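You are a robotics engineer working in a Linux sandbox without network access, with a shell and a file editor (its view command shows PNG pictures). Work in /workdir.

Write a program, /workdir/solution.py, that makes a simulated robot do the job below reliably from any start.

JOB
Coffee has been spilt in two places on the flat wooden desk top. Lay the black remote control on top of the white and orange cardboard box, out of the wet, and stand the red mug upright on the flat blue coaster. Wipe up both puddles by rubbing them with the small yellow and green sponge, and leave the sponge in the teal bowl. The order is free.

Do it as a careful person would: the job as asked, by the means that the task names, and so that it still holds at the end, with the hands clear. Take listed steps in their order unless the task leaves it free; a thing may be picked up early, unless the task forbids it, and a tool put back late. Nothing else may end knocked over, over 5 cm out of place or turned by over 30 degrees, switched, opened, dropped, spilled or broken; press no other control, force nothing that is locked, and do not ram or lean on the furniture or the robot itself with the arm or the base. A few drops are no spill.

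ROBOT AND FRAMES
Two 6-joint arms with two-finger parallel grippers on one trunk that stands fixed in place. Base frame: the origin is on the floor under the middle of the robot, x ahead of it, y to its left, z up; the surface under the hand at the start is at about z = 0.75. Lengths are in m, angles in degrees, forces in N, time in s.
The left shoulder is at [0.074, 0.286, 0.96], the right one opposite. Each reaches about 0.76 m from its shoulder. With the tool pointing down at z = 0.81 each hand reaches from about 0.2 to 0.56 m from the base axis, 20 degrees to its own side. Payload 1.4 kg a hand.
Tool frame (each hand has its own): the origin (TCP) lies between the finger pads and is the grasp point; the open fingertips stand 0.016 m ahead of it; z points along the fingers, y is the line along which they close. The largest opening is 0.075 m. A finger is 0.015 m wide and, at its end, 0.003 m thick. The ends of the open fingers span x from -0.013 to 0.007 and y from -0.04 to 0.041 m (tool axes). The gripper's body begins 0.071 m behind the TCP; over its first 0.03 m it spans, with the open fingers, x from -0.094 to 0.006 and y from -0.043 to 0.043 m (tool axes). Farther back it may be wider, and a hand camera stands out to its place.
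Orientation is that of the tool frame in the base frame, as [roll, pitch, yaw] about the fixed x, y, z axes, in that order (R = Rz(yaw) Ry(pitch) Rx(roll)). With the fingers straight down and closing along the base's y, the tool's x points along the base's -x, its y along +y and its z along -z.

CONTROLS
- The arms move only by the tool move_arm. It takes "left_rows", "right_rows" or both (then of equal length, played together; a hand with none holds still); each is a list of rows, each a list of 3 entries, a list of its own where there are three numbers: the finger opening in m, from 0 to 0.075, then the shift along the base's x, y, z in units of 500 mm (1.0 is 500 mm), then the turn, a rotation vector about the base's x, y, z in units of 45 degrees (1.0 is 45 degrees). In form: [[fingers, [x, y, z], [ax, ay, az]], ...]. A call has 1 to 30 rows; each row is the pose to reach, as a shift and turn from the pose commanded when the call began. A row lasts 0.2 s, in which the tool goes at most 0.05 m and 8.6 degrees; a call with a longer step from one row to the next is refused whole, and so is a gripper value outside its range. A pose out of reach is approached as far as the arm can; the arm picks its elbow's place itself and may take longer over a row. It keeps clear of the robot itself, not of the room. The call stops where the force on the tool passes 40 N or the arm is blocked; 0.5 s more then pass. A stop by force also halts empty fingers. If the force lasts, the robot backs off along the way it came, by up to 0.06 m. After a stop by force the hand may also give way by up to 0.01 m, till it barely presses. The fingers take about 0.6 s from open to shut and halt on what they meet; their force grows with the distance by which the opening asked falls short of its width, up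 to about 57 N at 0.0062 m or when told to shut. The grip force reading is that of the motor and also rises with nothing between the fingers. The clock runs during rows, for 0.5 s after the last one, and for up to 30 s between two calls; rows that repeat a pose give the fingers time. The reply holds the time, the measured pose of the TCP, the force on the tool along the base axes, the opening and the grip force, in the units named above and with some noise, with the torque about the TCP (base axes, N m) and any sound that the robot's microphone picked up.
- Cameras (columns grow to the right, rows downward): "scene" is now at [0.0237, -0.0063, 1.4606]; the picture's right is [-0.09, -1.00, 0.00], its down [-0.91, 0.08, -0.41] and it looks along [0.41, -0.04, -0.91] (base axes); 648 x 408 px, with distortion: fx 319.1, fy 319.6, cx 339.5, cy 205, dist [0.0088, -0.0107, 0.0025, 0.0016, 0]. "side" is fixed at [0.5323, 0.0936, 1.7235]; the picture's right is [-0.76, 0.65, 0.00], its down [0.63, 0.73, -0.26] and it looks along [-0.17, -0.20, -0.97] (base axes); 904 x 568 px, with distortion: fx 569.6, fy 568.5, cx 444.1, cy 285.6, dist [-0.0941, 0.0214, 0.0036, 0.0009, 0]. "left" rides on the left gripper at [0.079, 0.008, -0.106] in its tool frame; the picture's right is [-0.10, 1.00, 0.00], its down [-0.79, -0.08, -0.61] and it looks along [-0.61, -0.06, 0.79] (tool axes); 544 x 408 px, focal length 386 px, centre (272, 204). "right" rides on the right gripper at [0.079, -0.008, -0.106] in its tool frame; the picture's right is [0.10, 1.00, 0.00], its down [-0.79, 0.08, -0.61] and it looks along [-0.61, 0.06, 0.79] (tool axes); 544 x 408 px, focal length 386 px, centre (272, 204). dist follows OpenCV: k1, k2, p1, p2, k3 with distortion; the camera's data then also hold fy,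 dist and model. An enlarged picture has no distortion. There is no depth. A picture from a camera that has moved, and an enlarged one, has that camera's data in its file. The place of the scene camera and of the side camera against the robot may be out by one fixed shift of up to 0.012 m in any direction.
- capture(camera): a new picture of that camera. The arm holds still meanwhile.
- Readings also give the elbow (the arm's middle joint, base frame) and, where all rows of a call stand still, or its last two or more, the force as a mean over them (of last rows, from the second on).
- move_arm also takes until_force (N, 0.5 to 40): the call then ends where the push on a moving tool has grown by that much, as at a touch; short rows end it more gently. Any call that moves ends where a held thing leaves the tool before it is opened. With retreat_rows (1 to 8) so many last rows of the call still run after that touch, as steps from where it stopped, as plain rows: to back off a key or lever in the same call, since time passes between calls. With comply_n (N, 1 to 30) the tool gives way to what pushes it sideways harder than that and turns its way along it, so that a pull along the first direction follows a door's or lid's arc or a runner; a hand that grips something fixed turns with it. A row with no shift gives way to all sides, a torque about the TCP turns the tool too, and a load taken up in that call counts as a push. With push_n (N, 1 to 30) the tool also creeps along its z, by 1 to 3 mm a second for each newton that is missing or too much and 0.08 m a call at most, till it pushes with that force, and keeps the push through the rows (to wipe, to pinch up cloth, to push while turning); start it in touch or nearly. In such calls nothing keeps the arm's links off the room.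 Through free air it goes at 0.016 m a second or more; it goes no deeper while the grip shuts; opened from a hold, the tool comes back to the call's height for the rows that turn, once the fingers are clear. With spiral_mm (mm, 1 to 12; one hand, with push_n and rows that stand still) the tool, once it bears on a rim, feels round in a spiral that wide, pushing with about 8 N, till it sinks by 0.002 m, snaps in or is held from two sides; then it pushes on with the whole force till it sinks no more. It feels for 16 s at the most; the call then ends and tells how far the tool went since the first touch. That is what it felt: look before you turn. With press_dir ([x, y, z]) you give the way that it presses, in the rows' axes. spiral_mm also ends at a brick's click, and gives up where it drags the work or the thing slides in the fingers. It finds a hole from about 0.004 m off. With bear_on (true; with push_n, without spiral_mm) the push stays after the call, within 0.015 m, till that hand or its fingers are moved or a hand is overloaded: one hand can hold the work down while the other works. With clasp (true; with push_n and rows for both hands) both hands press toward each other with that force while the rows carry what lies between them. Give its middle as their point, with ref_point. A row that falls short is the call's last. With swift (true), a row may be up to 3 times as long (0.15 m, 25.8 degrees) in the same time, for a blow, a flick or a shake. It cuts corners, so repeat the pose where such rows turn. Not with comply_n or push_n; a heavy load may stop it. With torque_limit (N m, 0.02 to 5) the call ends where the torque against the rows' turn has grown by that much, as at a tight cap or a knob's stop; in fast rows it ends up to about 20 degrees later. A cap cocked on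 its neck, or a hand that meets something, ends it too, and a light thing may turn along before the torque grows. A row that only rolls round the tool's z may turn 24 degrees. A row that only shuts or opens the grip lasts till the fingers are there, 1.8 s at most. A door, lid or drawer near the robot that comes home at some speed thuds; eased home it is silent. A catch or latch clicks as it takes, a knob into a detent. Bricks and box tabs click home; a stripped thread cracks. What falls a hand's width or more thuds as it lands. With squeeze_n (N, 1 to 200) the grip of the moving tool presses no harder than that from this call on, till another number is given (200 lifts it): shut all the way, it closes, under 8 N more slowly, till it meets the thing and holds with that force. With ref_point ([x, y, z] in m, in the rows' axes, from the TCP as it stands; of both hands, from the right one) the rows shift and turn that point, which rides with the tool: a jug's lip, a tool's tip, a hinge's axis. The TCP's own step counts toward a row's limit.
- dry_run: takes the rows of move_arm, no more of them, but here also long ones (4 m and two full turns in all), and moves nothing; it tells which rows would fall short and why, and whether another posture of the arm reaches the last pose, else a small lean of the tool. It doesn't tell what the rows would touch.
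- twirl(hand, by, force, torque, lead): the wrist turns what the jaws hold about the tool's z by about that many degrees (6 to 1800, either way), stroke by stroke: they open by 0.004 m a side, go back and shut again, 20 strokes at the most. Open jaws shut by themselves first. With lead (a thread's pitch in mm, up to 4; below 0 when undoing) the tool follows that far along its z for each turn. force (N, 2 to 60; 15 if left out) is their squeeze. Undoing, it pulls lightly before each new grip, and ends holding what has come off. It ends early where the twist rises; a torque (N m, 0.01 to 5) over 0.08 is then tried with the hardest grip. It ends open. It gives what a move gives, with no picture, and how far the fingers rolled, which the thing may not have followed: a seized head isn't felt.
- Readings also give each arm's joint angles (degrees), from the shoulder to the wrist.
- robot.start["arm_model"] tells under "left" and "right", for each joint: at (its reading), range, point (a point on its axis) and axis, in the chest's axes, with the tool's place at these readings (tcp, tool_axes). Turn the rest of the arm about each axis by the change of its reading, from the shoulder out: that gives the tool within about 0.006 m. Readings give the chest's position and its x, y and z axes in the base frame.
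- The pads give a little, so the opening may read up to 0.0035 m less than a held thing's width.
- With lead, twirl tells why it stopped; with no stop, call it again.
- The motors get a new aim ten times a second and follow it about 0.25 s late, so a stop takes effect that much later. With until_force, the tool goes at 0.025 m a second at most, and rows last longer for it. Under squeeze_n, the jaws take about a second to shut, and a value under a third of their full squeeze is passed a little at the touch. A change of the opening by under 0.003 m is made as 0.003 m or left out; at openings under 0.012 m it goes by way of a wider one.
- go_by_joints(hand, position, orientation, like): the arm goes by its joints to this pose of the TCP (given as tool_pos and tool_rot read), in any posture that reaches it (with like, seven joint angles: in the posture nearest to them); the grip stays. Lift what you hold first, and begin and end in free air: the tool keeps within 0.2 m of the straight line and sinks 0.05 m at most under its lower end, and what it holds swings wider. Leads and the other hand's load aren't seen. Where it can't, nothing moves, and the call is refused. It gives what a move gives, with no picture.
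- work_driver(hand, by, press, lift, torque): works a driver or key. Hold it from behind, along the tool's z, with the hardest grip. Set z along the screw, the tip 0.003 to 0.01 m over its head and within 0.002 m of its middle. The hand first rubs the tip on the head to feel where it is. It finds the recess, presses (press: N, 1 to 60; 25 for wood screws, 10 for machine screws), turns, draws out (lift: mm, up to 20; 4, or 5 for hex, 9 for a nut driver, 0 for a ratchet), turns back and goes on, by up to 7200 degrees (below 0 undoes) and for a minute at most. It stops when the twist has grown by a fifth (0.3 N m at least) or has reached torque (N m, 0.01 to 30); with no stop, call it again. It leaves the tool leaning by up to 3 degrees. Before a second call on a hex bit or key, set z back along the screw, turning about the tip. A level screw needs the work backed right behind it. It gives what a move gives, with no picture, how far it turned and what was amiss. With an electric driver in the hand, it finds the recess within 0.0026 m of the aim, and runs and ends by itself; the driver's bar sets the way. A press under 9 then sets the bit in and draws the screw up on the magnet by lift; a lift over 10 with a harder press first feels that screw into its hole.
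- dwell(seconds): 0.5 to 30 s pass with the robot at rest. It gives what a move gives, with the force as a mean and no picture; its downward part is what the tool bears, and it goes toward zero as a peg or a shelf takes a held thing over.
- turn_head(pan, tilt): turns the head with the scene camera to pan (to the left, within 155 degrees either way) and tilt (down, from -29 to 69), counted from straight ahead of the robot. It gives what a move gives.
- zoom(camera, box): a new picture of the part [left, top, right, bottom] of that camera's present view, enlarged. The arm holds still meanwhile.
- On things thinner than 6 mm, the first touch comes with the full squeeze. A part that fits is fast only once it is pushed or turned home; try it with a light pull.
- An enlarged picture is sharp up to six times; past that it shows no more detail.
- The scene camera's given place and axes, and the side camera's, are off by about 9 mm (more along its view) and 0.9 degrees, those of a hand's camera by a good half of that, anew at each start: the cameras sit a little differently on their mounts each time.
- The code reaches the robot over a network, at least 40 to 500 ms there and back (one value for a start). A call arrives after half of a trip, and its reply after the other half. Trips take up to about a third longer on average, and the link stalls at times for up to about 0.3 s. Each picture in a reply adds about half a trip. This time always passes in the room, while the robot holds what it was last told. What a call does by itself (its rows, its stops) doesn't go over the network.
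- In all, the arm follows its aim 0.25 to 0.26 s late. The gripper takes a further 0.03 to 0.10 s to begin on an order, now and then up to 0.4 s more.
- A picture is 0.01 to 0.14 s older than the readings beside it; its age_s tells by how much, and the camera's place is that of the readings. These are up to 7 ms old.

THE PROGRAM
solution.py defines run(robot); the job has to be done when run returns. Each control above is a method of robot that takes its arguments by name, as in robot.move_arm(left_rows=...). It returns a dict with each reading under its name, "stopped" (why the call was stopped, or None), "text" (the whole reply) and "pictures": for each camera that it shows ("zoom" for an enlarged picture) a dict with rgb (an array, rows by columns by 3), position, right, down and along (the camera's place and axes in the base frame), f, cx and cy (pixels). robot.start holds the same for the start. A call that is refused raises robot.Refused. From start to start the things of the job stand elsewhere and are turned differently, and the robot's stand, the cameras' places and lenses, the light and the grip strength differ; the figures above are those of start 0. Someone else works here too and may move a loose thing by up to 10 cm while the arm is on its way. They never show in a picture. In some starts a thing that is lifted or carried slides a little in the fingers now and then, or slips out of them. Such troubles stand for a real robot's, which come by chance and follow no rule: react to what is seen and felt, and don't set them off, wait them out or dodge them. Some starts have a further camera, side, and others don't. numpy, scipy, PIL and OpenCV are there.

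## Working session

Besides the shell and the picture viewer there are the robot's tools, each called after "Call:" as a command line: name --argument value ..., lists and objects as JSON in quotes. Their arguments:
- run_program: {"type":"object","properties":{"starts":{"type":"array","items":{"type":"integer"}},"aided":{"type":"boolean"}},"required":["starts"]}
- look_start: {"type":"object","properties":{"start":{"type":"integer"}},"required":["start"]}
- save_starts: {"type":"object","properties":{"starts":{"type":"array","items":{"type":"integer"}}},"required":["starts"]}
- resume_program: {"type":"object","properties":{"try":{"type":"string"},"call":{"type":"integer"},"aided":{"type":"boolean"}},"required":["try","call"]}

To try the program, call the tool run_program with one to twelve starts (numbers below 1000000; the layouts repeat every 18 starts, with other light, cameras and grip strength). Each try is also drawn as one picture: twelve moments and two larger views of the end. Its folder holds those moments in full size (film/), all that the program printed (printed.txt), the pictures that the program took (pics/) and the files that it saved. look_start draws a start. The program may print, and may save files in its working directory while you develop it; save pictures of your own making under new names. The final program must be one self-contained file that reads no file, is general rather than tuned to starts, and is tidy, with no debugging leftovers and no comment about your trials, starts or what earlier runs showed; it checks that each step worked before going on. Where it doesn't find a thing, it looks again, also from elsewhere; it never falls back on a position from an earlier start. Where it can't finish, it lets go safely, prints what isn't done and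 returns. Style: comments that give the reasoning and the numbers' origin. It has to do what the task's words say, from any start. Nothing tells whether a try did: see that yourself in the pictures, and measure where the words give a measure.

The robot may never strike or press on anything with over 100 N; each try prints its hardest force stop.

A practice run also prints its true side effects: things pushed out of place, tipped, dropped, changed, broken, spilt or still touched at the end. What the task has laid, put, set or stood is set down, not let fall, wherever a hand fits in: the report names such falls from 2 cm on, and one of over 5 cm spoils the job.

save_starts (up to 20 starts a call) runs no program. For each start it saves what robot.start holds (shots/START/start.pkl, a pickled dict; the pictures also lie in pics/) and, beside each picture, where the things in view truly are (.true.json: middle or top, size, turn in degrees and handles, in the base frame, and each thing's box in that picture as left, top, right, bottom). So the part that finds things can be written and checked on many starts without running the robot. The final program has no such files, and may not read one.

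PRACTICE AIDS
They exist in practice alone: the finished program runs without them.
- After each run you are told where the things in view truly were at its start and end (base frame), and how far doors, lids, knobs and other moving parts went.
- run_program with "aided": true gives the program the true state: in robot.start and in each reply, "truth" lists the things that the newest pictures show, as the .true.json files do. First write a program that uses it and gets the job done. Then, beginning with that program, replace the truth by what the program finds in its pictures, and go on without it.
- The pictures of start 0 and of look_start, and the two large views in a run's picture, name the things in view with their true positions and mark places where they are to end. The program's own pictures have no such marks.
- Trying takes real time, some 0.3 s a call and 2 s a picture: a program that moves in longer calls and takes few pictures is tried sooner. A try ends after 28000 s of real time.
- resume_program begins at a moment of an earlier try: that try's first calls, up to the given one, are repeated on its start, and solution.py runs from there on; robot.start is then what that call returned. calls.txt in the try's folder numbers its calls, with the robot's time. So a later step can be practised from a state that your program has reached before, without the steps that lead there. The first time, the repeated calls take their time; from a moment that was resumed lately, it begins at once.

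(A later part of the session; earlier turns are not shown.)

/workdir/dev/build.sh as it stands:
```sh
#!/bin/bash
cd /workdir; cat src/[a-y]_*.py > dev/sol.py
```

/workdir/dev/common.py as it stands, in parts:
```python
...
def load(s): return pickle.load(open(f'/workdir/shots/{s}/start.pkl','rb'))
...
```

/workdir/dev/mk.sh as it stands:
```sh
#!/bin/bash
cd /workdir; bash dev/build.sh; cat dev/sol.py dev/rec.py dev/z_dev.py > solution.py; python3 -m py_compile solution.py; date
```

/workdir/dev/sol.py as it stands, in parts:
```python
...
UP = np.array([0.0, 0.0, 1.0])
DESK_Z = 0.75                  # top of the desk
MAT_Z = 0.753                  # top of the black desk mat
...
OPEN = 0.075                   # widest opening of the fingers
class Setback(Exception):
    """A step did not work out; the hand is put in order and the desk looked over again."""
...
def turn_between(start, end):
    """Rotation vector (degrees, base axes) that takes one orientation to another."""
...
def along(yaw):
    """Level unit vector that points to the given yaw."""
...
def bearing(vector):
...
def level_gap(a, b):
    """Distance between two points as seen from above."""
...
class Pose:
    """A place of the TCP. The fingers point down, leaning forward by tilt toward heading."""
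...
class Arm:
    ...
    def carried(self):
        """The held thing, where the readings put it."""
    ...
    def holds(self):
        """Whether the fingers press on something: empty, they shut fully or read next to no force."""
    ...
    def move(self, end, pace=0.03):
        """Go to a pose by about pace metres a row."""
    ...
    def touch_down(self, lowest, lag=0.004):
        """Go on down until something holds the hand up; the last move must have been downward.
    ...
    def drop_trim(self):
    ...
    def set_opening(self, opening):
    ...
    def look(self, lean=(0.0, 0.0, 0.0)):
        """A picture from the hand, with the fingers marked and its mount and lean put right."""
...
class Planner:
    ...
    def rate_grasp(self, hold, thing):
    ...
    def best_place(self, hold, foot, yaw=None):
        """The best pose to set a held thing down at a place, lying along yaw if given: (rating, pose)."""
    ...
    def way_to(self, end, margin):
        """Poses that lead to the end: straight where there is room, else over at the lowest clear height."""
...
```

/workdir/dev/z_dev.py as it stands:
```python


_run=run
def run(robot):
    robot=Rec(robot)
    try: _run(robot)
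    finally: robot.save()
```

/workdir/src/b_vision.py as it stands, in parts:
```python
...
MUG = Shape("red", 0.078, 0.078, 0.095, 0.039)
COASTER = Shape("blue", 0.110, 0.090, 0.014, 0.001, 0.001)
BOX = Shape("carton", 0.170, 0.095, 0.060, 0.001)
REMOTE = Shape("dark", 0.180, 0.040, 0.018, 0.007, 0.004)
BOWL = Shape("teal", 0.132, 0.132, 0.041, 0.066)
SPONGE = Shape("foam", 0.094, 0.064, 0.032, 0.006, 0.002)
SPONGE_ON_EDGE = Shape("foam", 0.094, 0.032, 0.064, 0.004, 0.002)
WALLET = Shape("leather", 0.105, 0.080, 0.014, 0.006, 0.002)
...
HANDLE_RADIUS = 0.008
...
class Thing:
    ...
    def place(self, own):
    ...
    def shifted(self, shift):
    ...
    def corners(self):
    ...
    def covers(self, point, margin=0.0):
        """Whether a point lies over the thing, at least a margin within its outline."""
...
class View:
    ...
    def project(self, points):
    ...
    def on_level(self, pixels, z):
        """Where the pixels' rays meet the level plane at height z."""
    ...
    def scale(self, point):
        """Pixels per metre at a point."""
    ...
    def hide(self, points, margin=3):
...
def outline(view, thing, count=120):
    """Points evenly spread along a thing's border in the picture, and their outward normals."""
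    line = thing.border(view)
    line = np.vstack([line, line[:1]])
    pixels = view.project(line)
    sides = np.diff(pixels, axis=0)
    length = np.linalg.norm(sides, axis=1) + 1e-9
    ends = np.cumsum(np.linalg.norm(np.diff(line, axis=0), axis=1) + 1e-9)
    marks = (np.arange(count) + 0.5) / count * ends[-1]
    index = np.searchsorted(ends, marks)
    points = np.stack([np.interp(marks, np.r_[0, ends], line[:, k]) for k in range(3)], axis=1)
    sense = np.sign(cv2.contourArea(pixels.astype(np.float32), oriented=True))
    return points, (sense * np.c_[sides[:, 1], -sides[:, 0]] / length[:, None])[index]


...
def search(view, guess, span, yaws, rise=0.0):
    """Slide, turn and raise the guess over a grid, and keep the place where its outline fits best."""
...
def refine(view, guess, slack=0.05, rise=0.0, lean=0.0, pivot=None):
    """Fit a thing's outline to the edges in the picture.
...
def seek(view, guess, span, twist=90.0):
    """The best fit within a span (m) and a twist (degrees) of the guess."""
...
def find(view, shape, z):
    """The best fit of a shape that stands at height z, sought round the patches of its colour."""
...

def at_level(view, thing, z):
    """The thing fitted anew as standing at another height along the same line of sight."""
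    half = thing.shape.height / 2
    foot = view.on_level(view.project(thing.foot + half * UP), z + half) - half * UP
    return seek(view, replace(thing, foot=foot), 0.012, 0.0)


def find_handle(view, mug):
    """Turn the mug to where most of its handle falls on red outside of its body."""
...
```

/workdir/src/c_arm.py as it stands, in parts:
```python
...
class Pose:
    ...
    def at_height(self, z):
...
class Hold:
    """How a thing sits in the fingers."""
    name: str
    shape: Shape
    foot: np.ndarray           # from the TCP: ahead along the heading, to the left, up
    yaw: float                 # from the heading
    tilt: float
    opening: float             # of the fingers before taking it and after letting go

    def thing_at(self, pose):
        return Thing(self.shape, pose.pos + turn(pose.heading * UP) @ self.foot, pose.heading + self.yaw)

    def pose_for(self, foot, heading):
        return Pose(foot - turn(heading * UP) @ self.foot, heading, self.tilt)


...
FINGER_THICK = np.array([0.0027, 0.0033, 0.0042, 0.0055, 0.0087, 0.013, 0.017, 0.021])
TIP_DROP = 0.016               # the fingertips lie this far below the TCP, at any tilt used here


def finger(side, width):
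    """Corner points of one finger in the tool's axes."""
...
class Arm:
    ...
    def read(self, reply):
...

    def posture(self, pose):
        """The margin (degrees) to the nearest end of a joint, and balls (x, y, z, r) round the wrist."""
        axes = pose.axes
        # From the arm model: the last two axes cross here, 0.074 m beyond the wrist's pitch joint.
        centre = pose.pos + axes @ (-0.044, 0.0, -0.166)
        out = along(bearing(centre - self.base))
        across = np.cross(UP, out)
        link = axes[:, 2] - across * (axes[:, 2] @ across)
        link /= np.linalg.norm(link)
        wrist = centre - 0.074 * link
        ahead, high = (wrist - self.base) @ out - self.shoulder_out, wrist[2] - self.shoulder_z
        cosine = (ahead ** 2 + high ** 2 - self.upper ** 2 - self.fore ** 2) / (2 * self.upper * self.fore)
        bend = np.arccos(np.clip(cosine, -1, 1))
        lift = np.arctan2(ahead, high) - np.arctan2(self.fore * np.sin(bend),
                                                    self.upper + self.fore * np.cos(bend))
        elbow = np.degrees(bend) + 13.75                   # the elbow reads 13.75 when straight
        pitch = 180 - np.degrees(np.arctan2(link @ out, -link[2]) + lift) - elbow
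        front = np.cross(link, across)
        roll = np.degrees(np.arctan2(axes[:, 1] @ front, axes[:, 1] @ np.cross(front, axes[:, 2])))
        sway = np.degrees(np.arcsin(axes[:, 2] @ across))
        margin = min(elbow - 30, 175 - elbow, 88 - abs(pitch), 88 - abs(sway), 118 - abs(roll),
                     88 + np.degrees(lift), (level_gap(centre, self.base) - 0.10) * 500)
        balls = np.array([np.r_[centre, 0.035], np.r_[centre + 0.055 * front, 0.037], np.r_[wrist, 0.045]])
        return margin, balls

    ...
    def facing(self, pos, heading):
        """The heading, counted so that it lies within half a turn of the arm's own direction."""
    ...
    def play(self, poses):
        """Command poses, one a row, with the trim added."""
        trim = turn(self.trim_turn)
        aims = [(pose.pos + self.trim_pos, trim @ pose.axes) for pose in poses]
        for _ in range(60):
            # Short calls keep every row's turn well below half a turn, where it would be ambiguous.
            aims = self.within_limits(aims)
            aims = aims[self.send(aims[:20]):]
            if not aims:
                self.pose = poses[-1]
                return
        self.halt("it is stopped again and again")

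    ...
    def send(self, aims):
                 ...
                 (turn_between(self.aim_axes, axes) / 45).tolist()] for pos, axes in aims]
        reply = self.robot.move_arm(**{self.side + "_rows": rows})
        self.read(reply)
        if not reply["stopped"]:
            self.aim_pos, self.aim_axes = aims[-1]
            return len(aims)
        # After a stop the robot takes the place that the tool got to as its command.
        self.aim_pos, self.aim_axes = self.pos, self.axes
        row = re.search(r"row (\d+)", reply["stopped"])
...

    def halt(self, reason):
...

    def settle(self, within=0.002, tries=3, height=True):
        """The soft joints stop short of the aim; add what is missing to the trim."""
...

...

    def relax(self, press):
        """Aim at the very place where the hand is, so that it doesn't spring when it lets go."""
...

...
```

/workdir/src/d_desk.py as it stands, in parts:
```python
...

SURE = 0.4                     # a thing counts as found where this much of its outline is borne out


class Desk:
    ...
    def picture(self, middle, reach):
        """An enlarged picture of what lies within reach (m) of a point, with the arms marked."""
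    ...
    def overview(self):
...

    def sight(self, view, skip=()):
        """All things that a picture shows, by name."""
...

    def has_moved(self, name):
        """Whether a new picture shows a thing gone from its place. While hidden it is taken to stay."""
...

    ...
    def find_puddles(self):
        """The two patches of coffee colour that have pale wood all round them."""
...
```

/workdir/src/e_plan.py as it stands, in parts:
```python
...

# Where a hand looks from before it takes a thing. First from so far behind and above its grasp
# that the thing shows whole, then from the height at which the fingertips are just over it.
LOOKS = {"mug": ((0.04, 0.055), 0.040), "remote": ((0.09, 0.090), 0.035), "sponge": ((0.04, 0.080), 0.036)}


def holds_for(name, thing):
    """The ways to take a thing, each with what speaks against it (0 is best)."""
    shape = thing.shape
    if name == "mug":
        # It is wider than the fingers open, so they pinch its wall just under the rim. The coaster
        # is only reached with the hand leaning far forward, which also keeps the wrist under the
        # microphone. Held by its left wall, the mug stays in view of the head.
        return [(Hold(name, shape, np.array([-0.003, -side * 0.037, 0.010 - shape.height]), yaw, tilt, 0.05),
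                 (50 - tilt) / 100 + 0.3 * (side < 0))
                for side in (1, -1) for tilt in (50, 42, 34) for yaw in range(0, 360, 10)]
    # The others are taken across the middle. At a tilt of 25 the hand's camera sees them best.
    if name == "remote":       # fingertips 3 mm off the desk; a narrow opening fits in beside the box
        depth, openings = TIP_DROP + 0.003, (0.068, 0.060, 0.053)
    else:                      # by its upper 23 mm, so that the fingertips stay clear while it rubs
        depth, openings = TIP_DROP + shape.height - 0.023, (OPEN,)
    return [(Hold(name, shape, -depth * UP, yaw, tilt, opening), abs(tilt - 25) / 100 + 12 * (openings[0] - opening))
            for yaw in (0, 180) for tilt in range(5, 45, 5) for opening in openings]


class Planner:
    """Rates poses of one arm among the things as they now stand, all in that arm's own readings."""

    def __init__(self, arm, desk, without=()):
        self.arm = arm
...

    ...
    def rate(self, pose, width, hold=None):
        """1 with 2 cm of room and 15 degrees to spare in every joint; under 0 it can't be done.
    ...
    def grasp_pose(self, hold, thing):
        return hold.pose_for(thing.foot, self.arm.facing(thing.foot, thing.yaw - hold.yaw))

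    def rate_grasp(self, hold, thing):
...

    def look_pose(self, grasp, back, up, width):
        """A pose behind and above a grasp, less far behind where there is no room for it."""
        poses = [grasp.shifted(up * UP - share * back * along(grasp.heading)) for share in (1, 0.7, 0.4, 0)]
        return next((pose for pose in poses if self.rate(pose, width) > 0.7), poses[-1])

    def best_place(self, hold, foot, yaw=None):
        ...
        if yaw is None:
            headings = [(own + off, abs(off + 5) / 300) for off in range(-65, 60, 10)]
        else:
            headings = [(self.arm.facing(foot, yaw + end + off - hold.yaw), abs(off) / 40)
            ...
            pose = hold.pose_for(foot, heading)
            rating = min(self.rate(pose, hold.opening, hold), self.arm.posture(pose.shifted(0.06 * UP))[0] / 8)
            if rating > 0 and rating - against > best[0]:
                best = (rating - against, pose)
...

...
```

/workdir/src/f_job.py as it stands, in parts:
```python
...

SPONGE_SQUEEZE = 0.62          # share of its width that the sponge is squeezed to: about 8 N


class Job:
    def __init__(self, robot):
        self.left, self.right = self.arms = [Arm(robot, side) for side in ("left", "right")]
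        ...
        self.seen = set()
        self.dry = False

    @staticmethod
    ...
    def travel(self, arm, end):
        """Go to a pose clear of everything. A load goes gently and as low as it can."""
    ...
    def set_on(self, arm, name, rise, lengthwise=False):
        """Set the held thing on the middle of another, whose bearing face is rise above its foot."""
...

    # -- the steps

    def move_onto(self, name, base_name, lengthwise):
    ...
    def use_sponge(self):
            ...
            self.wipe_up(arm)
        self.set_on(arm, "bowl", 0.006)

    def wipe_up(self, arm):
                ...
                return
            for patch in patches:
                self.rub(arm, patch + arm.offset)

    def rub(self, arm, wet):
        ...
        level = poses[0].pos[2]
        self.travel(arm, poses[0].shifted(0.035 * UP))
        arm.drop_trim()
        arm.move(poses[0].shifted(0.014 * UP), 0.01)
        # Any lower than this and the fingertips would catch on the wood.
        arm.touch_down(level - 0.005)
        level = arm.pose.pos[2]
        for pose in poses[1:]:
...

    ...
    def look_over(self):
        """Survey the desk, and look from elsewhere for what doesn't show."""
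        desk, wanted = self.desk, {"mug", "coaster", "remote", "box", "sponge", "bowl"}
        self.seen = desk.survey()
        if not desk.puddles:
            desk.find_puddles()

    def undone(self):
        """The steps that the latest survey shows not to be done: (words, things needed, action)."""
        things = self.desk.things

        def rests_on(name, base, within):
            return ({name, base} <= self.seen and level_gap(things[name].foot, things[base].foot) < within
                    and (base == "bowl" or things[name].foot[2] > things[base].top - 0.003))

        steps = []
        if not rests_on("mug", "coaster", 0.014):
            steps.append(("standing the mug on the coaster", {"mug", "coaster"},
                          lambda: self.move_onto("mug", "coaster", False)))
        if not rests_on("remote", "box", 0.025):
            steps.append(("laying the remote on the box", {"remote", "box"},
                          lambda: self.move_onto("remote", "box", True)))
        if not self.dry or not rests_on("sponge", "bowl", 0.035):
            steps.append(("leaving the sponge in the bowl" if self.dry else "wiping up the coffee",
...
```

View /workdir/dev/a.png

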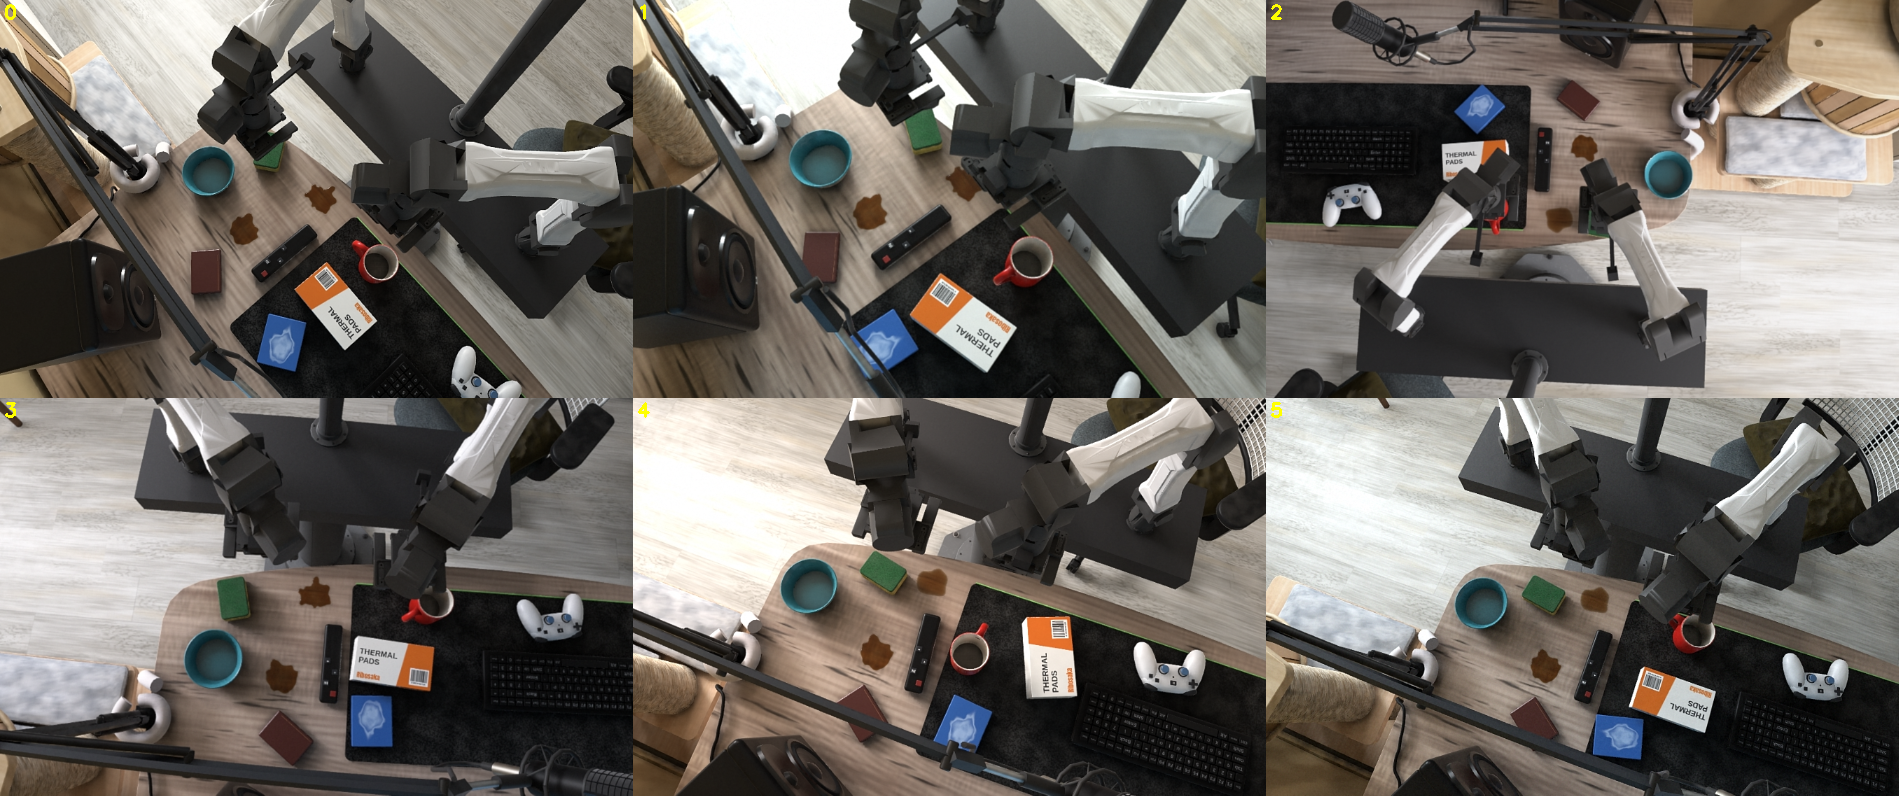

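```bash
cd /workdir; python3 - <<'EOF'
def edit(p,pairs):
    s=open(p).read()
    for a,b in pairs:
        assert s.count(a)==1,(p,a[:60],s.count(a))
        s=s.replace(a,b)
    open(p,'w').write(s)

edit('src/b_vision.py',[
('''    return points, (sense * np.c_[sides[:, 1], -sides[:, 0]] / length[:, None])[index]
''','''    normals = (sense * np.c_[sides[:, 1], -sides[:, 0]] / length[:, None])[index]
    if thing.shape is MUG:             # no edge shows where the handle, red as well, is in the way
        handle = thing.handle()
        handle = handle[(handle - thing.foot) @ along(bearing(thing.foot - view.pos)) < MUG.corner]
        apart = np.linalg.norm(view.project(points)[:, None] - view.project(handle), axis=2)
        free = np.all(apart > 1.5 * HANDLE_RADIUS * view.scale(thing.foot), axis=1)
        return points[free], normals[free]
    return points, normals
'''),
])

edit('src/c_arm.py',[
('''    opening: float             # of the fingers before taking it and after letting go
''','''    opening: float             # of the fingers before taking it and after letting go
    aside: float = 0.0         # how far to the left of the grip the open fingers come down
'''),
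('''    def posture(self, pose):
        """The margin (degrees) to the nearest end of a joint, and balls (x, y, z, r) round the wrist."""
        axes = pose.axes
        # From the arm model: the last two axes cross here, 0.074 m beyond the wrist's pitch joint.
        centre = pose.pos + axes @ (-0.044, 0.0, -0.166)
        out = along(bearing(centre - self.base))
        across = np.cross(UP, out)
        link = axes[:, 2] - across * (axes[:, 2] @ across)
        link /= np.linalg.norm(link)
        wrist = centre - 0.074 * link
        ahead, high = (wrist - self.base) @ out - self.shoulder_out, wrist[2] - self.shoulder_z
        cosine''','''    def wrist(self, pos, axes):
        """The wrist's pitch joint, the way from it toward the hand, and the way the arm points."""
        # From the arm model: the last two axes cross here, WRIST_LINK beyond the pitch joint.
        centre = pos + axes @ (-0.044, 0.0, -0.166)
        out = along(bearing(centre - self.base))
        link = out * (axes[:, 2] @ out) + UP * axes[2, 2]
        link /= np.linalg.norm(link)
        return centre - WRIST_LINK * link, link, out

    def drawn_in(self, pos, axes):
        """The place, drawn toward the shoulder if need be so that the elbow stays bent."""
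        wrist, _, out = self.wrist(pos, axes)
        longest_squared = (self.upper ** 2 + self.fore ** 2
                           + 2 * self.upper * self.fore * np.cos(np.radians(LEAST_BEND)))
        farthest = self.shoulder_out + np.sqrt(longest_squared - (wrist[2] - self.shoulder_z) ** 2)
        return pos - out * max((wrist - self.base) @ out - farthest, 0.0)

    def posture(self, pose):
        """The margin (degrees) to the nearest end of a joint, and balls (x, y, z, r) round the wrist."""
        axes = pose.axes
        wrist, link, out = self.wrist(pose.pos, axes)
        centre, across = wrist + WRIST_LINK * link, np.cross(UP, out)
        ahead, high = (wrist - self.base) @ out - self.shoulder_out, wrist[2] - self.shoulder_z
        cosine'''),
('''        margin = min(elbow - 30, 175 - elbow, 88 - abs(pitch), 88 - abs(sway), 118 - abs(roll),
                     88 + np.degrees(lift), (level_gap(centre, self.base) - 0.10) * 500)
''','''        # Near full stretch a degree of the elbow is worth under a millimetre of reach, so it counts half.
        margin = min((np.degrees(bend) - LEAST_BEND) / 2, 175 - elbow, 88 - abs(pitch), 88 - abs(sway),
                     118 - abs(roll), 88 + np.degrees(lift), (level_gap(centre, self.base) - 0.10) * 500)
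'''),
('''TIP_DROP = 0.016               # the fingertips lie this far below the TCP, at any tilt used here
''','''TIP_DROP = 0.016               # the fingertips lie this far below the TCP, at any tilt used here
WRIST_LINK = 0.074
LEAST_BEND = 22.0              # with a straighter elbow, neither place nor force is read truly
'''),
('''        aims = [(pose.pos + self.trim_pos, trim @ pose.axes) for pose in poses]
''','''        aims = [(self.drawn_in(pose.pos + self.trim_pos, trim @ pose.axes), trim @ pose.axes) for pose in poses]
'''),
('''        reply = self.robot.move_arm(**{self.side + "_rows": rows})
        self.read(reply)
''','''        try:
            reply = self.robot.move_arm(**{self.side + "_rows": rows})
        except self.robot.Refused as refusal:
            self.halt(refusal)
        self.read(reply)
'''),
])
s=open('src/c_arm.py').read()
a=s.index('    def settle(self'); b=s.index('    def relax(self')
s=s[:a]+'''    def make_up(self):
        """The soft joints stop short of the aim, most of all under a load; add what is missing to the trim."""
        self.trim_pos = self.trim_pos + self.pose.pos - self.pos
        self.trim_turn = self.trim_turn + turn_between(self.axes, self.pose.axes)
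        self.play([self.pose])

    def sink(self, floor, give, step):
        """Go straight down to a height, or until something bears the hand. Returns whether it does.

        All joints keep turning the same way, so their friction drags the hand by the same
        amount at each step; making up for it keeps the hand on its line within a millimetre.
        The force reading is mostly that friction, but the arm is a spring of about 0.45 N/mm:
        a lag behind the aim that has grown by give (m) tells of a touch.
        """
        top = self.aim_pos[2]
        free = 0.010                   # friction alone never holds the hand up by more
        while self.pos[2] > floor + 0.001:
            self.trim_pos = self.trim_pos + np.clip(self.pose.pos - self.pos, -0.008, 0.008) * (1, 1, 0)
            self.play([self.pose.shifted(-np.clip(self.pos[2] - floor, 0.002, step) * UP)])
            lag = self.pos - self.aim_pos
            if top - self.aim_pos[2] > 0.012:      # by now the friction has built up
                free = min(free, lag[2])
            if lag[2] > free + give or np.linalg.norm(lag[:2]) > 0.024:
                return True
        return False

'''+s[b:]
open('src/c_arm.py','w').write(s)

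s=open('src/e_plan.py').read()
a=s.index('# Where a hand looks from'); b=s.index('class Planner:')
s=s[:a]+'''# Where a hand looks from before it takes a thing. First from so far behind and above its grasp
# that the thing shows whole, then from the height at which the fingertips are just over it.
LOOKS = {"mug": ((0.06, 0.055), 0.040), "remote": ((0.09, 0.090), 0.035), "sponge": ((0.04, 0.080), 0.036)}


def holds_for(name, thing):
    """The ways to take a thing, each with what speaks against it (0 is best)."""
    shape = thing.shape
    if name == "mug":
        # It is wider than the fingers open, so they pinch its wall just under the rim. The coaster
        # is only reached with the hand leaning far forward, which also keeps the wrist under the
        # microphone. Held by its left wall, the mug stays in view of the head.
        return [(Hold(name, shape, np.array([-0.003, -side * 0.037, 0.011 - shape.height]), yaw, tilt, 0.05),
                 abs(tilt - 50) / 100 + 0.3 * (side < 0))
                for side in (1, -1) for tilt in (56, 50, 42, 34) for yaw in range(0, 360, 10)]
    # The others are taken across. At a tilt of 25 the hand's camera sees them best.
    turns = list(itertools.product((0, 180), range(5, 45, 5)))
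    if name == "sponge":       # by its upper 23 mm, so that the fingertips stay clear while it rubs
        foot = (0.023 - shape.height - TIP_DROP) * UP
        return [(Hold(name, shape, foot, yaw, tilt, OPEN), abs(tilt - 25) / 100) for yaw, tilt in turns]
    # The remote with the fingertips 3 mm off the desk. Where the box stands close by, the finger
    # on that side comes down close to the remote, or short of its middle and so past the box's corner.
    return [(Hold(name, shape, np.array([short, 0.0, -TIP_DROP - 0.003]), yaw, tilt, 0.066, aside),
             abs(tilt - 25) / 100 + 20 * abs(aside) + 120 * short ** 2)
            for yaw, tilt in turns for aside in (0.0, -0.008, 0.008) for short in (0.0, 0.025, 0.045)]


'''+s[b:]
open('src/e_plan.py','w').write(s)
edit('src/e_plan.py',[
('''        return hold.pose_for(thing.foot, self.arm.facing(thing.foot, thing.yaw - hold.yaw))
''','''        heading = self.arm.facing(thing.foot, thing.yaw - hold.yaw)
        return hold.pose_for(thing.foot + hold.aside * along(heading + 90), heading)
'''),
('''    def look_pose(self, grasp, back, up, width):
        """A pose behind and above a grasp, less far behind where there is no room for it."""
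        poses = [grasp.shifted(up * UP - share * back * along(grasp.heading)) for share in (1, 0.7, 0.4, 0)]
        return next((pose for pose in poses if self.rate(pose, width) > 0.7), poses[-1])
''','''    def look_pose(self, hold, thing):
        """A pose behind and above a thing's middle, less far behind where there is no room for it."""
        back, up = LOOKS[hold.name][0]
        grasp = self.grasp_pose(hold, thing)
        over = replace(grasp, pos=thing.foot).at_height(grasp.pos[2] + up)
        poses = [over.shifted(-share * back * along(over.heading)) for share in (1, 0.7, 0.4, 0)]
        return max(poses, key=lambda pose: min(self.rate(pose, hold.opening), 0.7))
'''),
('''            headings = [(own + off, abs(off + 5) / 300) for off in range(-65, 60, 10)]
''','''            headings = [(own + off, abs(off - 10) / 300) for off in range(-60, 61, 10)]
'''),
('''            rating = min(self.rate(pose, hold.opening, hold), self.arm.posture(pose.shifted(0.06 * UP))[0] / 8)
''','''            raised = pose.shifted(0.06 * UP - 0.03 * along(heading))       # as when the hand leaves
            rating = min(self.rate(pose, hold.opening, hold), self.arm.posture(raised)[0] / 8)
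'''),
])

s=open('src/d_desk.py').read()
a=s.index('    def sight(self'); b=s.index('    def has_moved')
s=s[:a]+'''    def sight(self, view, names):
        """Those of the named things that a picture shows, by name."""
        found = {}

        def note(name, *fits):
            best = max(fits, key=lambda thing: thing.support)
            if name in names and best.support > SURE:
                found[name] = best
            return found.get(name, self.things.get(name))

        note("bowl", find(view, BOWL, DESK_Z))
        note("wallet", find(view, WALLET, DESK_Z))
        box = note("box", find(view, BOX, MAT_Z))
        for name, shapes in (("remote", [REMOTE]), ("sponge", [SPONGE, SPONGE_ON_EDGE])):
            # These are so low that what shows in line with the box's top must lie on it.
            fits = [find(view, shape, DESK_Z) for shape in shapes]
            note(name, *(at_level(view, fit, box.top) if box and box.covers(in_line(view, fit, box.top).foot)
                         else fit for fit in fits))
        if box:
            view.hide(box.corners())
        mug = find(view, MUG, MAT_Z)
        if mug.support > SURE:
            mug = refine(view, find_handle(view, mug))[0]
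            view.hide(mug.corners())
        coaster = note("coaster", find(view, COASTER, MAT_Z))
        if coaster and coaster.covers(in_line(view, mug, coaster.top).foot):
            mug = in_line(view, mug, coaster.top)
        note("mug", mug)
        return found

    def survey(self, view=None, names=NAMES):
        """Look the desk over. What doesn't show keeps its last place; returns the names of what does."""
        held = {arm.load.name for arm in self.arms if arm.load}
        found = self.sight(view or self.overview(), names - held)
        self.things.update(found)
        return set(found)

'''+s[b:]
s=s.replace('''of its outline is borne out
''','''of its outline is borne out
NAMES = {"mug", "coaster", "remote", "box", "sponge", "bowl", "wallet"}
''')
open('src/d_desk.py','w').write(s)
edit('src/b_vision.py',[
('''def at_level(view, thing, z):
    """The thing fitted anew as standing at another height along the same line of sight."""
    half = thing.shape.height / 2
    foot = view.on_level(view.project(thing.foot + half * UP), z + half) - half * UP
    return seek(view, replace(thing, foot=foot), 0.012, 0.0)
''','''def in_line(view, thing, z):
    """The thing as standing at another height along the same line of sight."""
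    half = thing.shape.height / 2
    return replace(thing, foot=view.on_level(view.project(thing.foot + half * UP), z + half) - half * UP)


def at_level(view, thing, z):
    """The thing fitted anew as standing at another height."""
    return seek(view, in_line(view, thing, z), 0.012, 0.0)
''')])
EOF
sed -n 1,200p src/f_job.py | grep -n "def " 
```

```text
9:    def __init__(self, robot):
21:    def parked(arm):
25:    def planner(self, arm, *without):
28:    def travel(self, arm, end):
36:    def check_load(self, arm):
42:    def choose_hold(self, arm, name, rate_goal):
57:    def take(self, arm, hold):
90:    def miss(self, arm, goal):
96:    def set_on(self, arm, name, rise, lengthwise=False):
121:    def land(self, arm, height):
128:    def let_go(self, arm):
134:    def put_aside(self, arm):
150:    def clear_away(self, arm):
169:    def move_onto(self, name, base_name, lengthwise):
177:    def use_sponge(self):
190:    def wipe_up(self, arm):
```

```bash
cd /workdir; python3 - <<'EOF'
def edit(p,pairs):
    s=open(p).read()
    for a,b in pairs:
        assert s.count(a)==1,(p,a[:60],s.count(a))
        s=s.replace(a,b)
    open(p,'w').write(s)
edit('src/d_desk.py',[('''        if box:
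            view.hide(box.corners())
        mug = find(view, MUG, MAT_Z)
        if mug.support > SURE:
            mug = refine(view, find_handle(view, mug))[0]
            view.hide(mug.corners())
''','''        mug = find(view, MUG, MAT_Z)
        if mug.support > SURE:
            fits = [refine(view, find_handle(view, mug))[0]]
            if box and box.covers(in_line(view, mug, box.top).foot):       # on the box, or behind it
                fits.append(at_level(view, fits[0], box.top))
            mug = max(fits, key=lambda fit: fit.support)
            view.hide(mug.corners())
        if box:
            view.hide(box.corners())
'''),
('''        if coaster and coaster.covers(in_line(view, mug, coaster.top).foot):
''','''        if coaster and mug.foot[2] < coaster.top and coaster.covers(in_line(view, mug, coaster.top).foot):
''')])

s=open('src/f_job.py').read()
a=s.index('    def travel(self'); b=s.index('    # -- the steps')
s=s[:a]+'''    def travel(self, arm, end):
        """Go to a pose clear of everything. A load goes gently and no higher than it must."""
        if not arm.load:
            arm.drop_trim()
        # Under the mug's weight the hand hangs up to 2 cm lower than it reads.
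        margin = 0.03 if arm.load and arm.load.shape is MUG else 0.02
        for pose in self.planner(arm).way_to(end, margin):
            arm.move(pose, 0.02 if arm.load else 0.035)
            self.check_load(arm)

    def check_load(self, arm):
        if arm.load and not arm.holds():
            raise Setback(f"the {arm.load.name} has slipped out of the fingers")

    # -- taking and setting down

    def choose_hold(self, arm, name, rate_goal):
        """The hold that suits both the grasp and what has to be done with the thing afterwards."""
        thing = self.desk.things[name].shifted(arm.offset)
        planner = self.planner(arm, name)
        rated = [(planner.rate_grasp(hold, thing), against, hold) for hold, against in holds_for(name, thing)]
        best, best_rating = None, -np.inf
        for grasp, against, hold in sorted(rated, key=lambda entry: entry[1] - entry[0]):
            if grasp > 0 and grasp - against > best_rating:
                rating = min(grasp, rate_goal(hold)) - against
                if rating > best_rating:
                    best, best_rating = hold, rating
        if best is None:
            raise Setback(f"there is no way to take the {name} where it has to go")
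        return best

    def close_in(self, arm, hold):
        """Bring the open fingers round a thing, guided by the hand's camera."""
        name = hold.name
        planner = self.planner(arm, name)
        thing = self.desk.things[name].shifted(arm.offset)
        level = thing.foot[2]
        arm.opening = hold.opening
        self.travel(arm, self.planner(arm).look_pose(hold, thing))
        if self.desk.has_moved(name):
            raise Setback(f"the {name} has been moved")
        # Head and hand disagree by up to 3 cm sideways and 2 cm in height.
        view = arm.look()
        thing, lean = refine(view, search(view, thing, 0.036, [thing.yaw], 0.02), rise=0.012, lean=3.0, pivot=arm.pos)
        if thing.support < SURE or abs(thing.foot[2] - level) > 0.025:
            raise Setback(f"the {arm.side} hand doesn't find the {name}")
        arm.move(planner.grasp_pose(hold, thing).shifted(LOOKS[name][1] * UP), 0.015)
        # From so near only part of the thing shows, so the first look's findings are kept to.
        thing = refine(arm.look(lean), thing, slack=0.004, rise=0.004, lean=1.0, pivot=arm.pos)[0]
        if thing.support < SURE:
            raise Setback(f"the {name} isn't under the fingers")
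        arm.offset = (thing.foot - self.desk.things[name].foot) * (1, 1, 0)
        grasp = planner.grasp_pose(hold, thing)
        arm.pose = grasp.at_height(arm.pose.pos[2])
        if arm.sink(grasp.pos[2], 0.007, 0.008) and arm.pos[2] > grasp.pos[2] + 0.007:
            raise Setback(f"the {arm.side} hand has met something on its way down")

    def take(self, arm, hold):
        """Grip a thing and lift it."""
        self.close_in(arm, hold)
        arm.set_opening(SPONGE_SQUEEZE * hold.shape.width if hold.name == "sponge" else 0.0)
        least, most = GRIP_WIDTHS.get(hold.name, (arm.opening - 0.005, arm.opening + 0.005))
        if not (arm.holds() and least < arm.width < most):
            raise Setback(f"the fingers didn't close properly on the {hold.name}")
        arm.load, arm.taken_from = hold, self.desk.things.pop(hold.name)
        arm.drop_trim()
        arm.move(replace(arm.pose, pos=arm.pos + 0.045 * UP), 0.012)
        arm.make_up()
        self.check_load(arm)

    def bring_over(self, arm, name, rise, lengthwise):
        """Carry the held thing to above another that is seen to be in place. Returns the pose to set it down."""
        for _ in range(3):
            base = self.desk.things[name]
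            goal = base.foot + rise * UP + arm.offset
            down = self.planner(arm, name).best_place(arm.load, goal, base.yaw if lengthwise else None)[1]
            if down is None:
                raise Setback(f"the {name} is out of reach")
            self.travel(arm, down.shifted((base.top - goal[2] + 0.05) * UP))
            if not self.desk.has_moved(name):
                return down
            if name not in self.desk.survey():
                break
        raise Setback(f"the {name} has been moved")

    def land(self, arm, height):
        """Lower the held thing until it is felt to bear, near the height where it should."""
        # The lag has to grow by more than the thing's weight: 4 N for the mug, 1 N for the others.
        if not arm.sink(height - 0.03, 0.011 if arm.load.shape is MUG else 0.006, 0.005):
            raise Setback(f"nothing bears the {arm.load.name}")
        self.check_load(arm)

    def centre_mug(self, arm):
        """With the mug down, its height is known and the head sees where it stands. Shift it if need be."""
        coaster = self.desk.things["coaster"]
        goal = coaster.foot + COASTER.height * UP
        for _ in range(3):
            mug = arm.carried().shifted(-arm.offset)
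            mug = seek(self.desk.picture(goal + 0.04 * UP, 0.14), replace(mug, foot=np.r_[mug.foot[:2], goal[2]]), 0.04)
            # The coaster is 16 mm wider than the mug's foot.
            if mug.support < SURE or level_gap(mug.foot, goal) < 0.007:
                return
            down = replace(arm.pose, pos=arm.pos + goal - mug.foot)
            arm.move(arm.pose.shifted(0.045 * UP), 0.015)
            arm.move(down.at_height(arm.pose.pos[2]), 0.01)
            self.land(arm, down.pos[2])

    def let_go(self, arm):
        """Open the fingers and draw them out, up and back along their own slant."""
        arm.relax(0.004)
        self.desk.things[arm.load.name] = arm.carried().shifted(-arm.offset)
        arm.set_opening(arm.load.opening)
        arm.load = None
        arm.move(arm.pose.shifted(0.03 * UP - 0.008 * along(arm.pose.heading)), 0.015)
        arm.move(arm.pose.shifted(0.035 * UP - 0.03 * along(arm.pose.heading)), 0.025)

    def put_aside(self, arm):
        """Set the held thing down on the free place nearest to where it was taken."""
        arm.move(arm.pose.shifted(0.04 * UP), 0.015)
        self.desk.survey()
        planner = self.planner(arm)
        grid = np.arange(-0.12, 0.121, 0.02)
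        home = np.r_[arm.taken_from.foot[:2], MAT_Z] + arm.offset
        for shift in sorted((np.array([x, y, 0.0]) for x in grid if x > -0.03 for y in grid), key=np.linalg.norm):
            rating, down = planner.best_place(arm.load, home + shift)
            if rating > 0.3:
                self.travel(arm, down.shifted(0.04 * UP))
                return
        raise Setback(f"there is no free place for the {arm.load.name}")

    def clear_away(self, arm):
        """Bring a hand from wherever it is back to its side, empty."""
        parked = self.parked(arm)
        for attempt in range(4):
            try:
                if arm.load and arm.holds():
                    if attempt < 2:    # after that, wherever it is will have to do
                        self.put_aside(arm)
                    arm.sink(DESK_Z - 0.03 - arm.load.foot[2], 0.011, 0.005)
                    self.let_go(arm)
                arm.load = None
                if np.linalg.norm(arm.pos - parked.pos) > 0.03:
                    arm.drop_trim()
                    if arm.opening < arm.width + 0.003 and arm.holds():
                        arm.set_opening(min(arm.width + 0.035, OPEN))
                    # At this height the hand passes over anything, even the mug on the box.
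                    arm.move(arm.pose.at_height(max(arm.pose.pos[2], 0.93)), 0.025)
                    arm.opening = OPEN
                    arm.move(parked, 0.04)
                return
            except Setback as setback:
                print(f"While clearing the {arm.side} hand away: {setback}.")

'''+s[b:]
a=s.index('    def move_onto(self'); b=s.index('    def use_sponge')
s=s[:a]+'''    def move_onto(self, name, base_name):
        arm, base = self.left, self.desk.things[base_name]
        lengthwise = name == "remote"
        goal = base.foot + base.shape.height * UP + arm.offset
        planner = self.planner(arm, name, base_name)
        self.take(arm, self.choose_hold(
            arm, name, lambda hold: planner.best_place(hold, goal, base.yaw if lengthwise else None)[0]))
        self.land(arm, self.bring_over(arm, base_name, base.shape.height, lengthwise).pos[2])
        if name == "mug":
            self.centre_mug(arm)
        self.let_go(arm)

'''+s[b:]
open('src/f_job.py','w').write(s)
edit('src/f_job.py',[
('''        self.set_on(arm, "bowl", 0.006)
''','''        self.land(arm, self.bring_over(arm, "bowl", 0.006, False).pos[2])
        self.let_go(arm)
'''),
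('''SPONGE_SQUEEZE = 0.62          # share of its width that the sponge is squeezed to: about 8 N
''','''SPONGE_SQUEEZE = 0.62          # share of its width that the sponge is squeezed to: about 8 N
# What the fingers read in a sound grip. The mug's wall is 4.5 mm thick, but a flat finger
# spans its curve, and the more so the deeper it reaches in.
GRIP_WIDTHS = {"mug": (0.0065, 0.015), "remote": (0.036, 0.047)}
'''),
('''        self.travel(arm, poses[0].shifted(0.035 * UP))
        arm.drop_trim()
        arm.move(poses[0].shifted(0.014 * UP), 0.01)
        # Any lower than this and the fingertips would catch on the wood.
        arm.touch_down(level - 0.005)
''','''        self.travel(arm, poses[0].shifted(0.035 * UP))
        arm.drop_trim()
        arm.sink(level - 0.02, 0.004, 0.004)
'''),
('''lambda: self.move_onto("mug", "coaster", False)''','''lambda: self.move_onto("mug", "coaster")'''),
('''lambda: self.move_onto("remote", "box", True)''','''lambda: self.move_onto("remote", "box")'''),
('''        desk, wanted = self.desk, {"mug", "coaster", "remote", "box", "sponge", "bowl"}
        self.seen = desk.survey()
        if not desk.puddles:
            desk.find_puddles()
''','''        desk = self.desk
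        self.seen = desk.survey()
        if len(desk.puddles) < 2 and not self.has_rubbed:
            desk.find_puddles()
        for arm in self.arms:
            missing = NAMES - {"wallet"} - self.seen
            if self.rests_on("mug", "coaster", 0.05):
                missing -= {"coaster"}
            if missing:
                # From the side and high up, the hand sees behind the box and the mug.
                arm.move(Pose(np.array([0.40, 0.30 * arm.outward, 1.0]), -55 * arm.outward, 0.0), 0.04)
                self.seen |= desk.survey(arm.look(), missing)
                self.clear_away(arm)

    def rests_on(self, name, base, within):
        """Whether a thing was just seen on another, within a distance of its middle."""
        things = self.desk.things
        return (name in self.seen and base in things and level_gap(things[name].foot, things[base].foot) < within
                and (base == "bowl" or things[name].foot[2] > things[base].top - 0.003))
'''),
('''        things = self.desk.things

        def rests_on(name, base, within):
            return ({name, base} <= self.seen and level_gap(things[name].foot, things[base].foot) < within
                    and (base == "bowl" or things[name].foot[2] > things[base].top - 0.003))

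        steps = []
        if not rests_on("mug", "coaster", 0.014):''','''        steps = []
        if not self.rests_on("mug", "coaster", 0.014):'''),
('''        if not rests_on("remote"''','''        if not self.rests_on("remote"'''),
('''or not rests_on("sponge"''','''or not self.rests_on("sponge"'''),
('''        self.dry = False
''','''        self.has_rubbed = self.dry = False
'''),
('''            for patch in patches:
                self.rub''','''            self.has_rubbed = True
            for patch in patches:
                self.rub'''),
])
EOF
bash dev/build.sh; cat dev/t7.py
```

```text
from common import *; import sol as S, time, types
names=('mug','coaster','box','remote','bowl','sponge')
OFF={0:(0,0),1:(-.05,.05),2:(0,.05),3:(0,.1),4:(0,0),5:(0,.1),6:(0,0),7:(-.05,.05),8:(0,0),9:(.05,.1),10:(0,.1),11:(-.05,.05),12:(0,.05),13:(.05,.05),14:(-.05,0),15:(.05,.05),16:(.05,.1),17:(0,0)}
for s in range(18):
    d=load(s); T=truth(s); rob=types.SimpleNamespace(start=d)
    J=S.Job.__new__(S.Job); J.left,J.right=J.arms=[S.Arm(rob,k) for k in('left','right')]
    J.desk=types.SimpleNamespace(things={})
    for n in names:
        try: J.desk.things[n]=true_thing(S,T,n)
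        except KeyError: pass
    off=np.r_[OFF[s],0]; th=J.desk.things
    th['wallet']=S.Thing(S.WALLET,np.array([.663,-.137,.75])+off,54)
    out=f'{s:2d} '; t0=time.time()
    for n,b,lw in(('mug','coaster',False),('remote','box',True)):
        if n not in th or b not in th: out+=f'| {n} ? '; continue
        base=th[b]; goal=base.foot+base.shape.height*S.UP; P=J.planner(J.left,n,b)
        try: h=J.choose_hold(J.left,n,lambda h:P.best_place(h,goal,base.yaw if lw else None)[0])
        except S.Setback as e: out+=f'| {n} NONE '; continue
        P2=J.planner(J.left,n); g=P2.grasp_pose(h,th[n]); r,dn=P.best_place(h,goal,base.yaw if lw else None)
        lk=J.planner(J.left).look_pose(g,*S.LOOKS[n][0],h.opening)
        out+=f'| {n} t{h.tilt} s{int(np.sign(-h.foot[1]))} h{g.heading:4.0f} r{P2.rate_grasp(h,th[n]):.2f} back{S.level_gap(lk.pos,g.pos):.2f} -> h{dn.heading:4.0f} r{r:.2f} m{J.left.posture(dn)[0]:.0f}'
        th[n]=h.thing_at(dn)
    if 'sponge' in th and 'bowl' in th:
        arm=J.right; pud=[np.array(p)+off+.04*np.array([S.along(a) for a in range(0,360,20)]) for p in([.335,-.105,.75],[.53,-.16,.75])]
        places=[p.mean(0) for p in pud]; places=[p+.04*S.along(S.bearing(p-arm.base)) for p in places]+[th['bowl'].foot]
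        P=J.planner(arm,*th)
        try:
            h=J.choose_hold(arm,'sponge',lambda h:min(P.best_place(h,p)[0] for p in places)); P2=J.planner(arm,'sponge'); g=P2.grasp_pose(h,th['sponge'])
            lk=J.planner(arm).look_pose(g,*S.LOOKS['sponge'][0],h.opening)
            out+=f'| sponge t{h.tilt} h{g.heading:4.0f} r{P2.rate_grasp(h,th["sponge"]):.2f} back{S.level_gap(lk.pos,g.pos):.2f}'
            arm.width=.04
            for p in pud:
                st=P2.strokes(h,p); out+=f' w{st[0].heading:3.0f}/{min(S.level_gap(a.pos,b.pos) for a,b in zip(st,st[1:])):.3f}'
            out+=f' aside{arm.posture(h.pose_for(np.array([0.33,-0.36,.82]),-10))[0]:.0f}'
        except S.Setback: out+='| sponge NONE'
    print(out,round(time.time()-t0,1))
```

```bash
cd /workdir/dev; sed -i 's/look_pose(g,\*S.LOOKS\[n\]\[0\],h.opening)/look_pose(h,th[n])/; s/look_pose(g,\*S.LOOKS\[.sponge.\]\[0\],h.opening)/look_pose(h,th["sponge"])/; s/s{int(np.sign(-h.foot\[1\]))}/s{int(np.sign(-h.foot[1]))} a{h.aside*1000:.0f} f{h.foot[0]*1000:.0f}/' t7.py; python3 t7.py
```

```text
 0 | mug t50 s1 a0 f-3 h -83 r1.00 back0.07 -> h  -9 r1.00 m23| remote t35 s0 a0 f0 h  -0 r1.00 back0.09 -> h -90 r1.00 m25| sponge t25 h  39 r1.00 back0.04 w 35/0.090 w 17/0.090 aside34 2.3
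 1 | mug t42 s1 a0 f-3 h -25 r0.99 back0.07 -> h  -8 r1.00 m22| remote t25 s0 a0 f0 h   2 r1.00 back0.09 -> h -71 r1.00 m32| sponge t25 h  70 r1.00 back0.04 w 62/0.089 w  9/0.086 aside34 2.1
 2 | mug t50 s1 a0 f-3 h  34 r1.00 back0.07 -> h  -1 r1.00 m27| remote t25 s0 a0 f0 h   0 r1.00 back0.09 -> h -83 r1.00 m28| sponge t30 h  83 r1.00 back0.04 w 42/0.089 w  7/0.090 aside29 1.4
 3 | mug t50 s1 a0 f-3 h -56 r1.00 back0.07 -> h  -5 r1.00 m28| remote t20 s0 a-8 f0 h   0 r0.45 back0.09 -> h -94 r1.00 m23| sponge t35 h  15 r1.00 back0.04 w 47/0.090 w -3/0.090 aside24 0.9
 4 | mug t50 s1 a0 f-3 h  40 r1.00 back0.07 -> h -12 r1.00 m23| remote t40 s0 a0 f0 h   7 r0.99 back0.09 -> h  21 r1.00 m44| sponge t25 h  77 r1.00 back0.04 w 35/0.090 w 17/0.090 aside34 1.4
 5 | mug t50 s1 a0 f-3 h  40 r1.00 back0.07 -> h  -4 r1.00 m26| remote t25 s0 a0 f0 h  -0 r1.00 back0.09 -> h -90 r1.00 m21| sponge t35 h  80 r1.00 back0.04 w 47/0.090 w 12/0.090 aside24 1.5
 6 | mug t50 s1 a0 f-3 h  10 r1.00 back0.07 -> h  -6 r1.00 m30| remote t40 s0 a0 f0 h   2 r1.00 back0.09 -> h -90 r1.00 m26| sponge t25 h  90 r1.00 back0.04 w 35/0.090 w  2/0.089 aside34 1.3
 7 | mug t42 s1 a0 f-3 h-123 r1.00 back0.04 -> h  -1 r1.00 m31| remote t25 s0 a0 f0 h   7 r1.00 back0.09 -> h -90 r1.00 m33| sponge t15 h   7 r0.77 back0.04 w 62/0.089 w -6/0.072 aside44 1.1
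 8 | mug t50 s1 a0 f-3 h -34 r1.00 back0.07 -> h  -6 r1.00 m24| remote t35 s0 a0 f0 h  -0 r1.00 back0.09 -> h   5 r1.00 m38| sponge t25 h  90 r1.00 back0.04 w 35/0.090 w 17/0.090 aside34 1.3
 9 | mug t56 s1 a0 f-3 h -33 r1.00 back0.07 -> h  -1 r1.00 m17| remote t30 s0 a0 f0 h  -0 r1.00 back0.09 -> h  18 r1.00 m31| sponge t40 h  95 r1.00 back0.04 w 42/0.089 w -5/0.085 aside19 1.7
10 | mug t50 s1 a0 f-3 h  57 r1.00 back0.05 -> h   2 r1.00 m26| remote t25 s0 a0 f0 h   0 r1.00 back0.09 -> h  84 r1.00 m20| sponge t35 h -20 r1.00 back0.04 w 47/0.090 w -3/0.090 aside24 0.9
11 | mug t50 s1 a0 f-3 h  26 r1.00 back0.07 -> h  -4 r1.00 m36| remote t40 s0 a0 f25 h   3 r1.00 back0.06 -> h  27 r1.00 m32| sponge t25 h  91 r1.00 back0.04 w 62/0.089 w  9/0.090 aside34 0.9
12 | mug t50 s1 a0 f-3 h -41 r1.00 back0.07 -> h  -7 r1.00 m23| remote t25 s0 a0 f25 h   0 r1.00 back0.06 -> h -84 r1.00 m24| sponge t30 h  -5 r1.00 back0.04 w 42/0.089 w -8/0.086 aside29 0.8
13 | mug t56 s1 a0 f-3 h -90 r1.00 back0.07 -> h  -6 r0.97 m17| remote t35 s0 a-8 f25 h   0 r0.95 back0.07 -> h -80 r1.00 m21| sponge t40 h -70 r1.00 back0.03 w 37/0.090 w  5/0.090 aside19 1.5
14 | mug t50 s1 a0 f-3 h -53 r1.00 back0.07 -> h  -7 r1.00 m34| remote t25 s0 a0 f0 h   1 r1.00 back0.09 -> h -91 r1.00 m32| sponge t25 h 101 r1.00 back0.04 w 71/0.090 w 18/0.089 aside34 0.9
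15 | mug t50 s1 a0 f-3 h -33 r1.00 back0.07 -> h  -1 r1.00 m17| remote t35 s0 a0 f0 h   0 r1.00 back0.09 -> h -89 r1.00 m21| sponge t40 h  90 r1.00 back0.04 w 37/0.090 w  5/0.090 aside19 1.1
16 | mug t50 s1 a0 f-3 h  53 r1.00 back0.07 -> h   3 r0.96 m14| remote t30 s0 a0 f0 h  -0 r1.00 back0.09 -> h  41 r1.00 m32| sponge t40 h  -5 r1.00 back0.04 w 42/0.089 w 10/0.090 aside19 0.9
17 | mug t56 s1 a0 f-3 h  30 r1.00 back0.06 -> h -13 r1.00 m18| remote t35 s0 a0 f0 h  -0 r1.00 back0.09 -> h  32 r1.00 m39| sponge t25 h -77 r1.00 back0.04 w 35/0.090 w  2/0.085 aside34 0.8
```

```bash
cd /workdir; bash dev/mk.sh
```

```text
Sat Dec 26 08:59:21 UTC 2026
```

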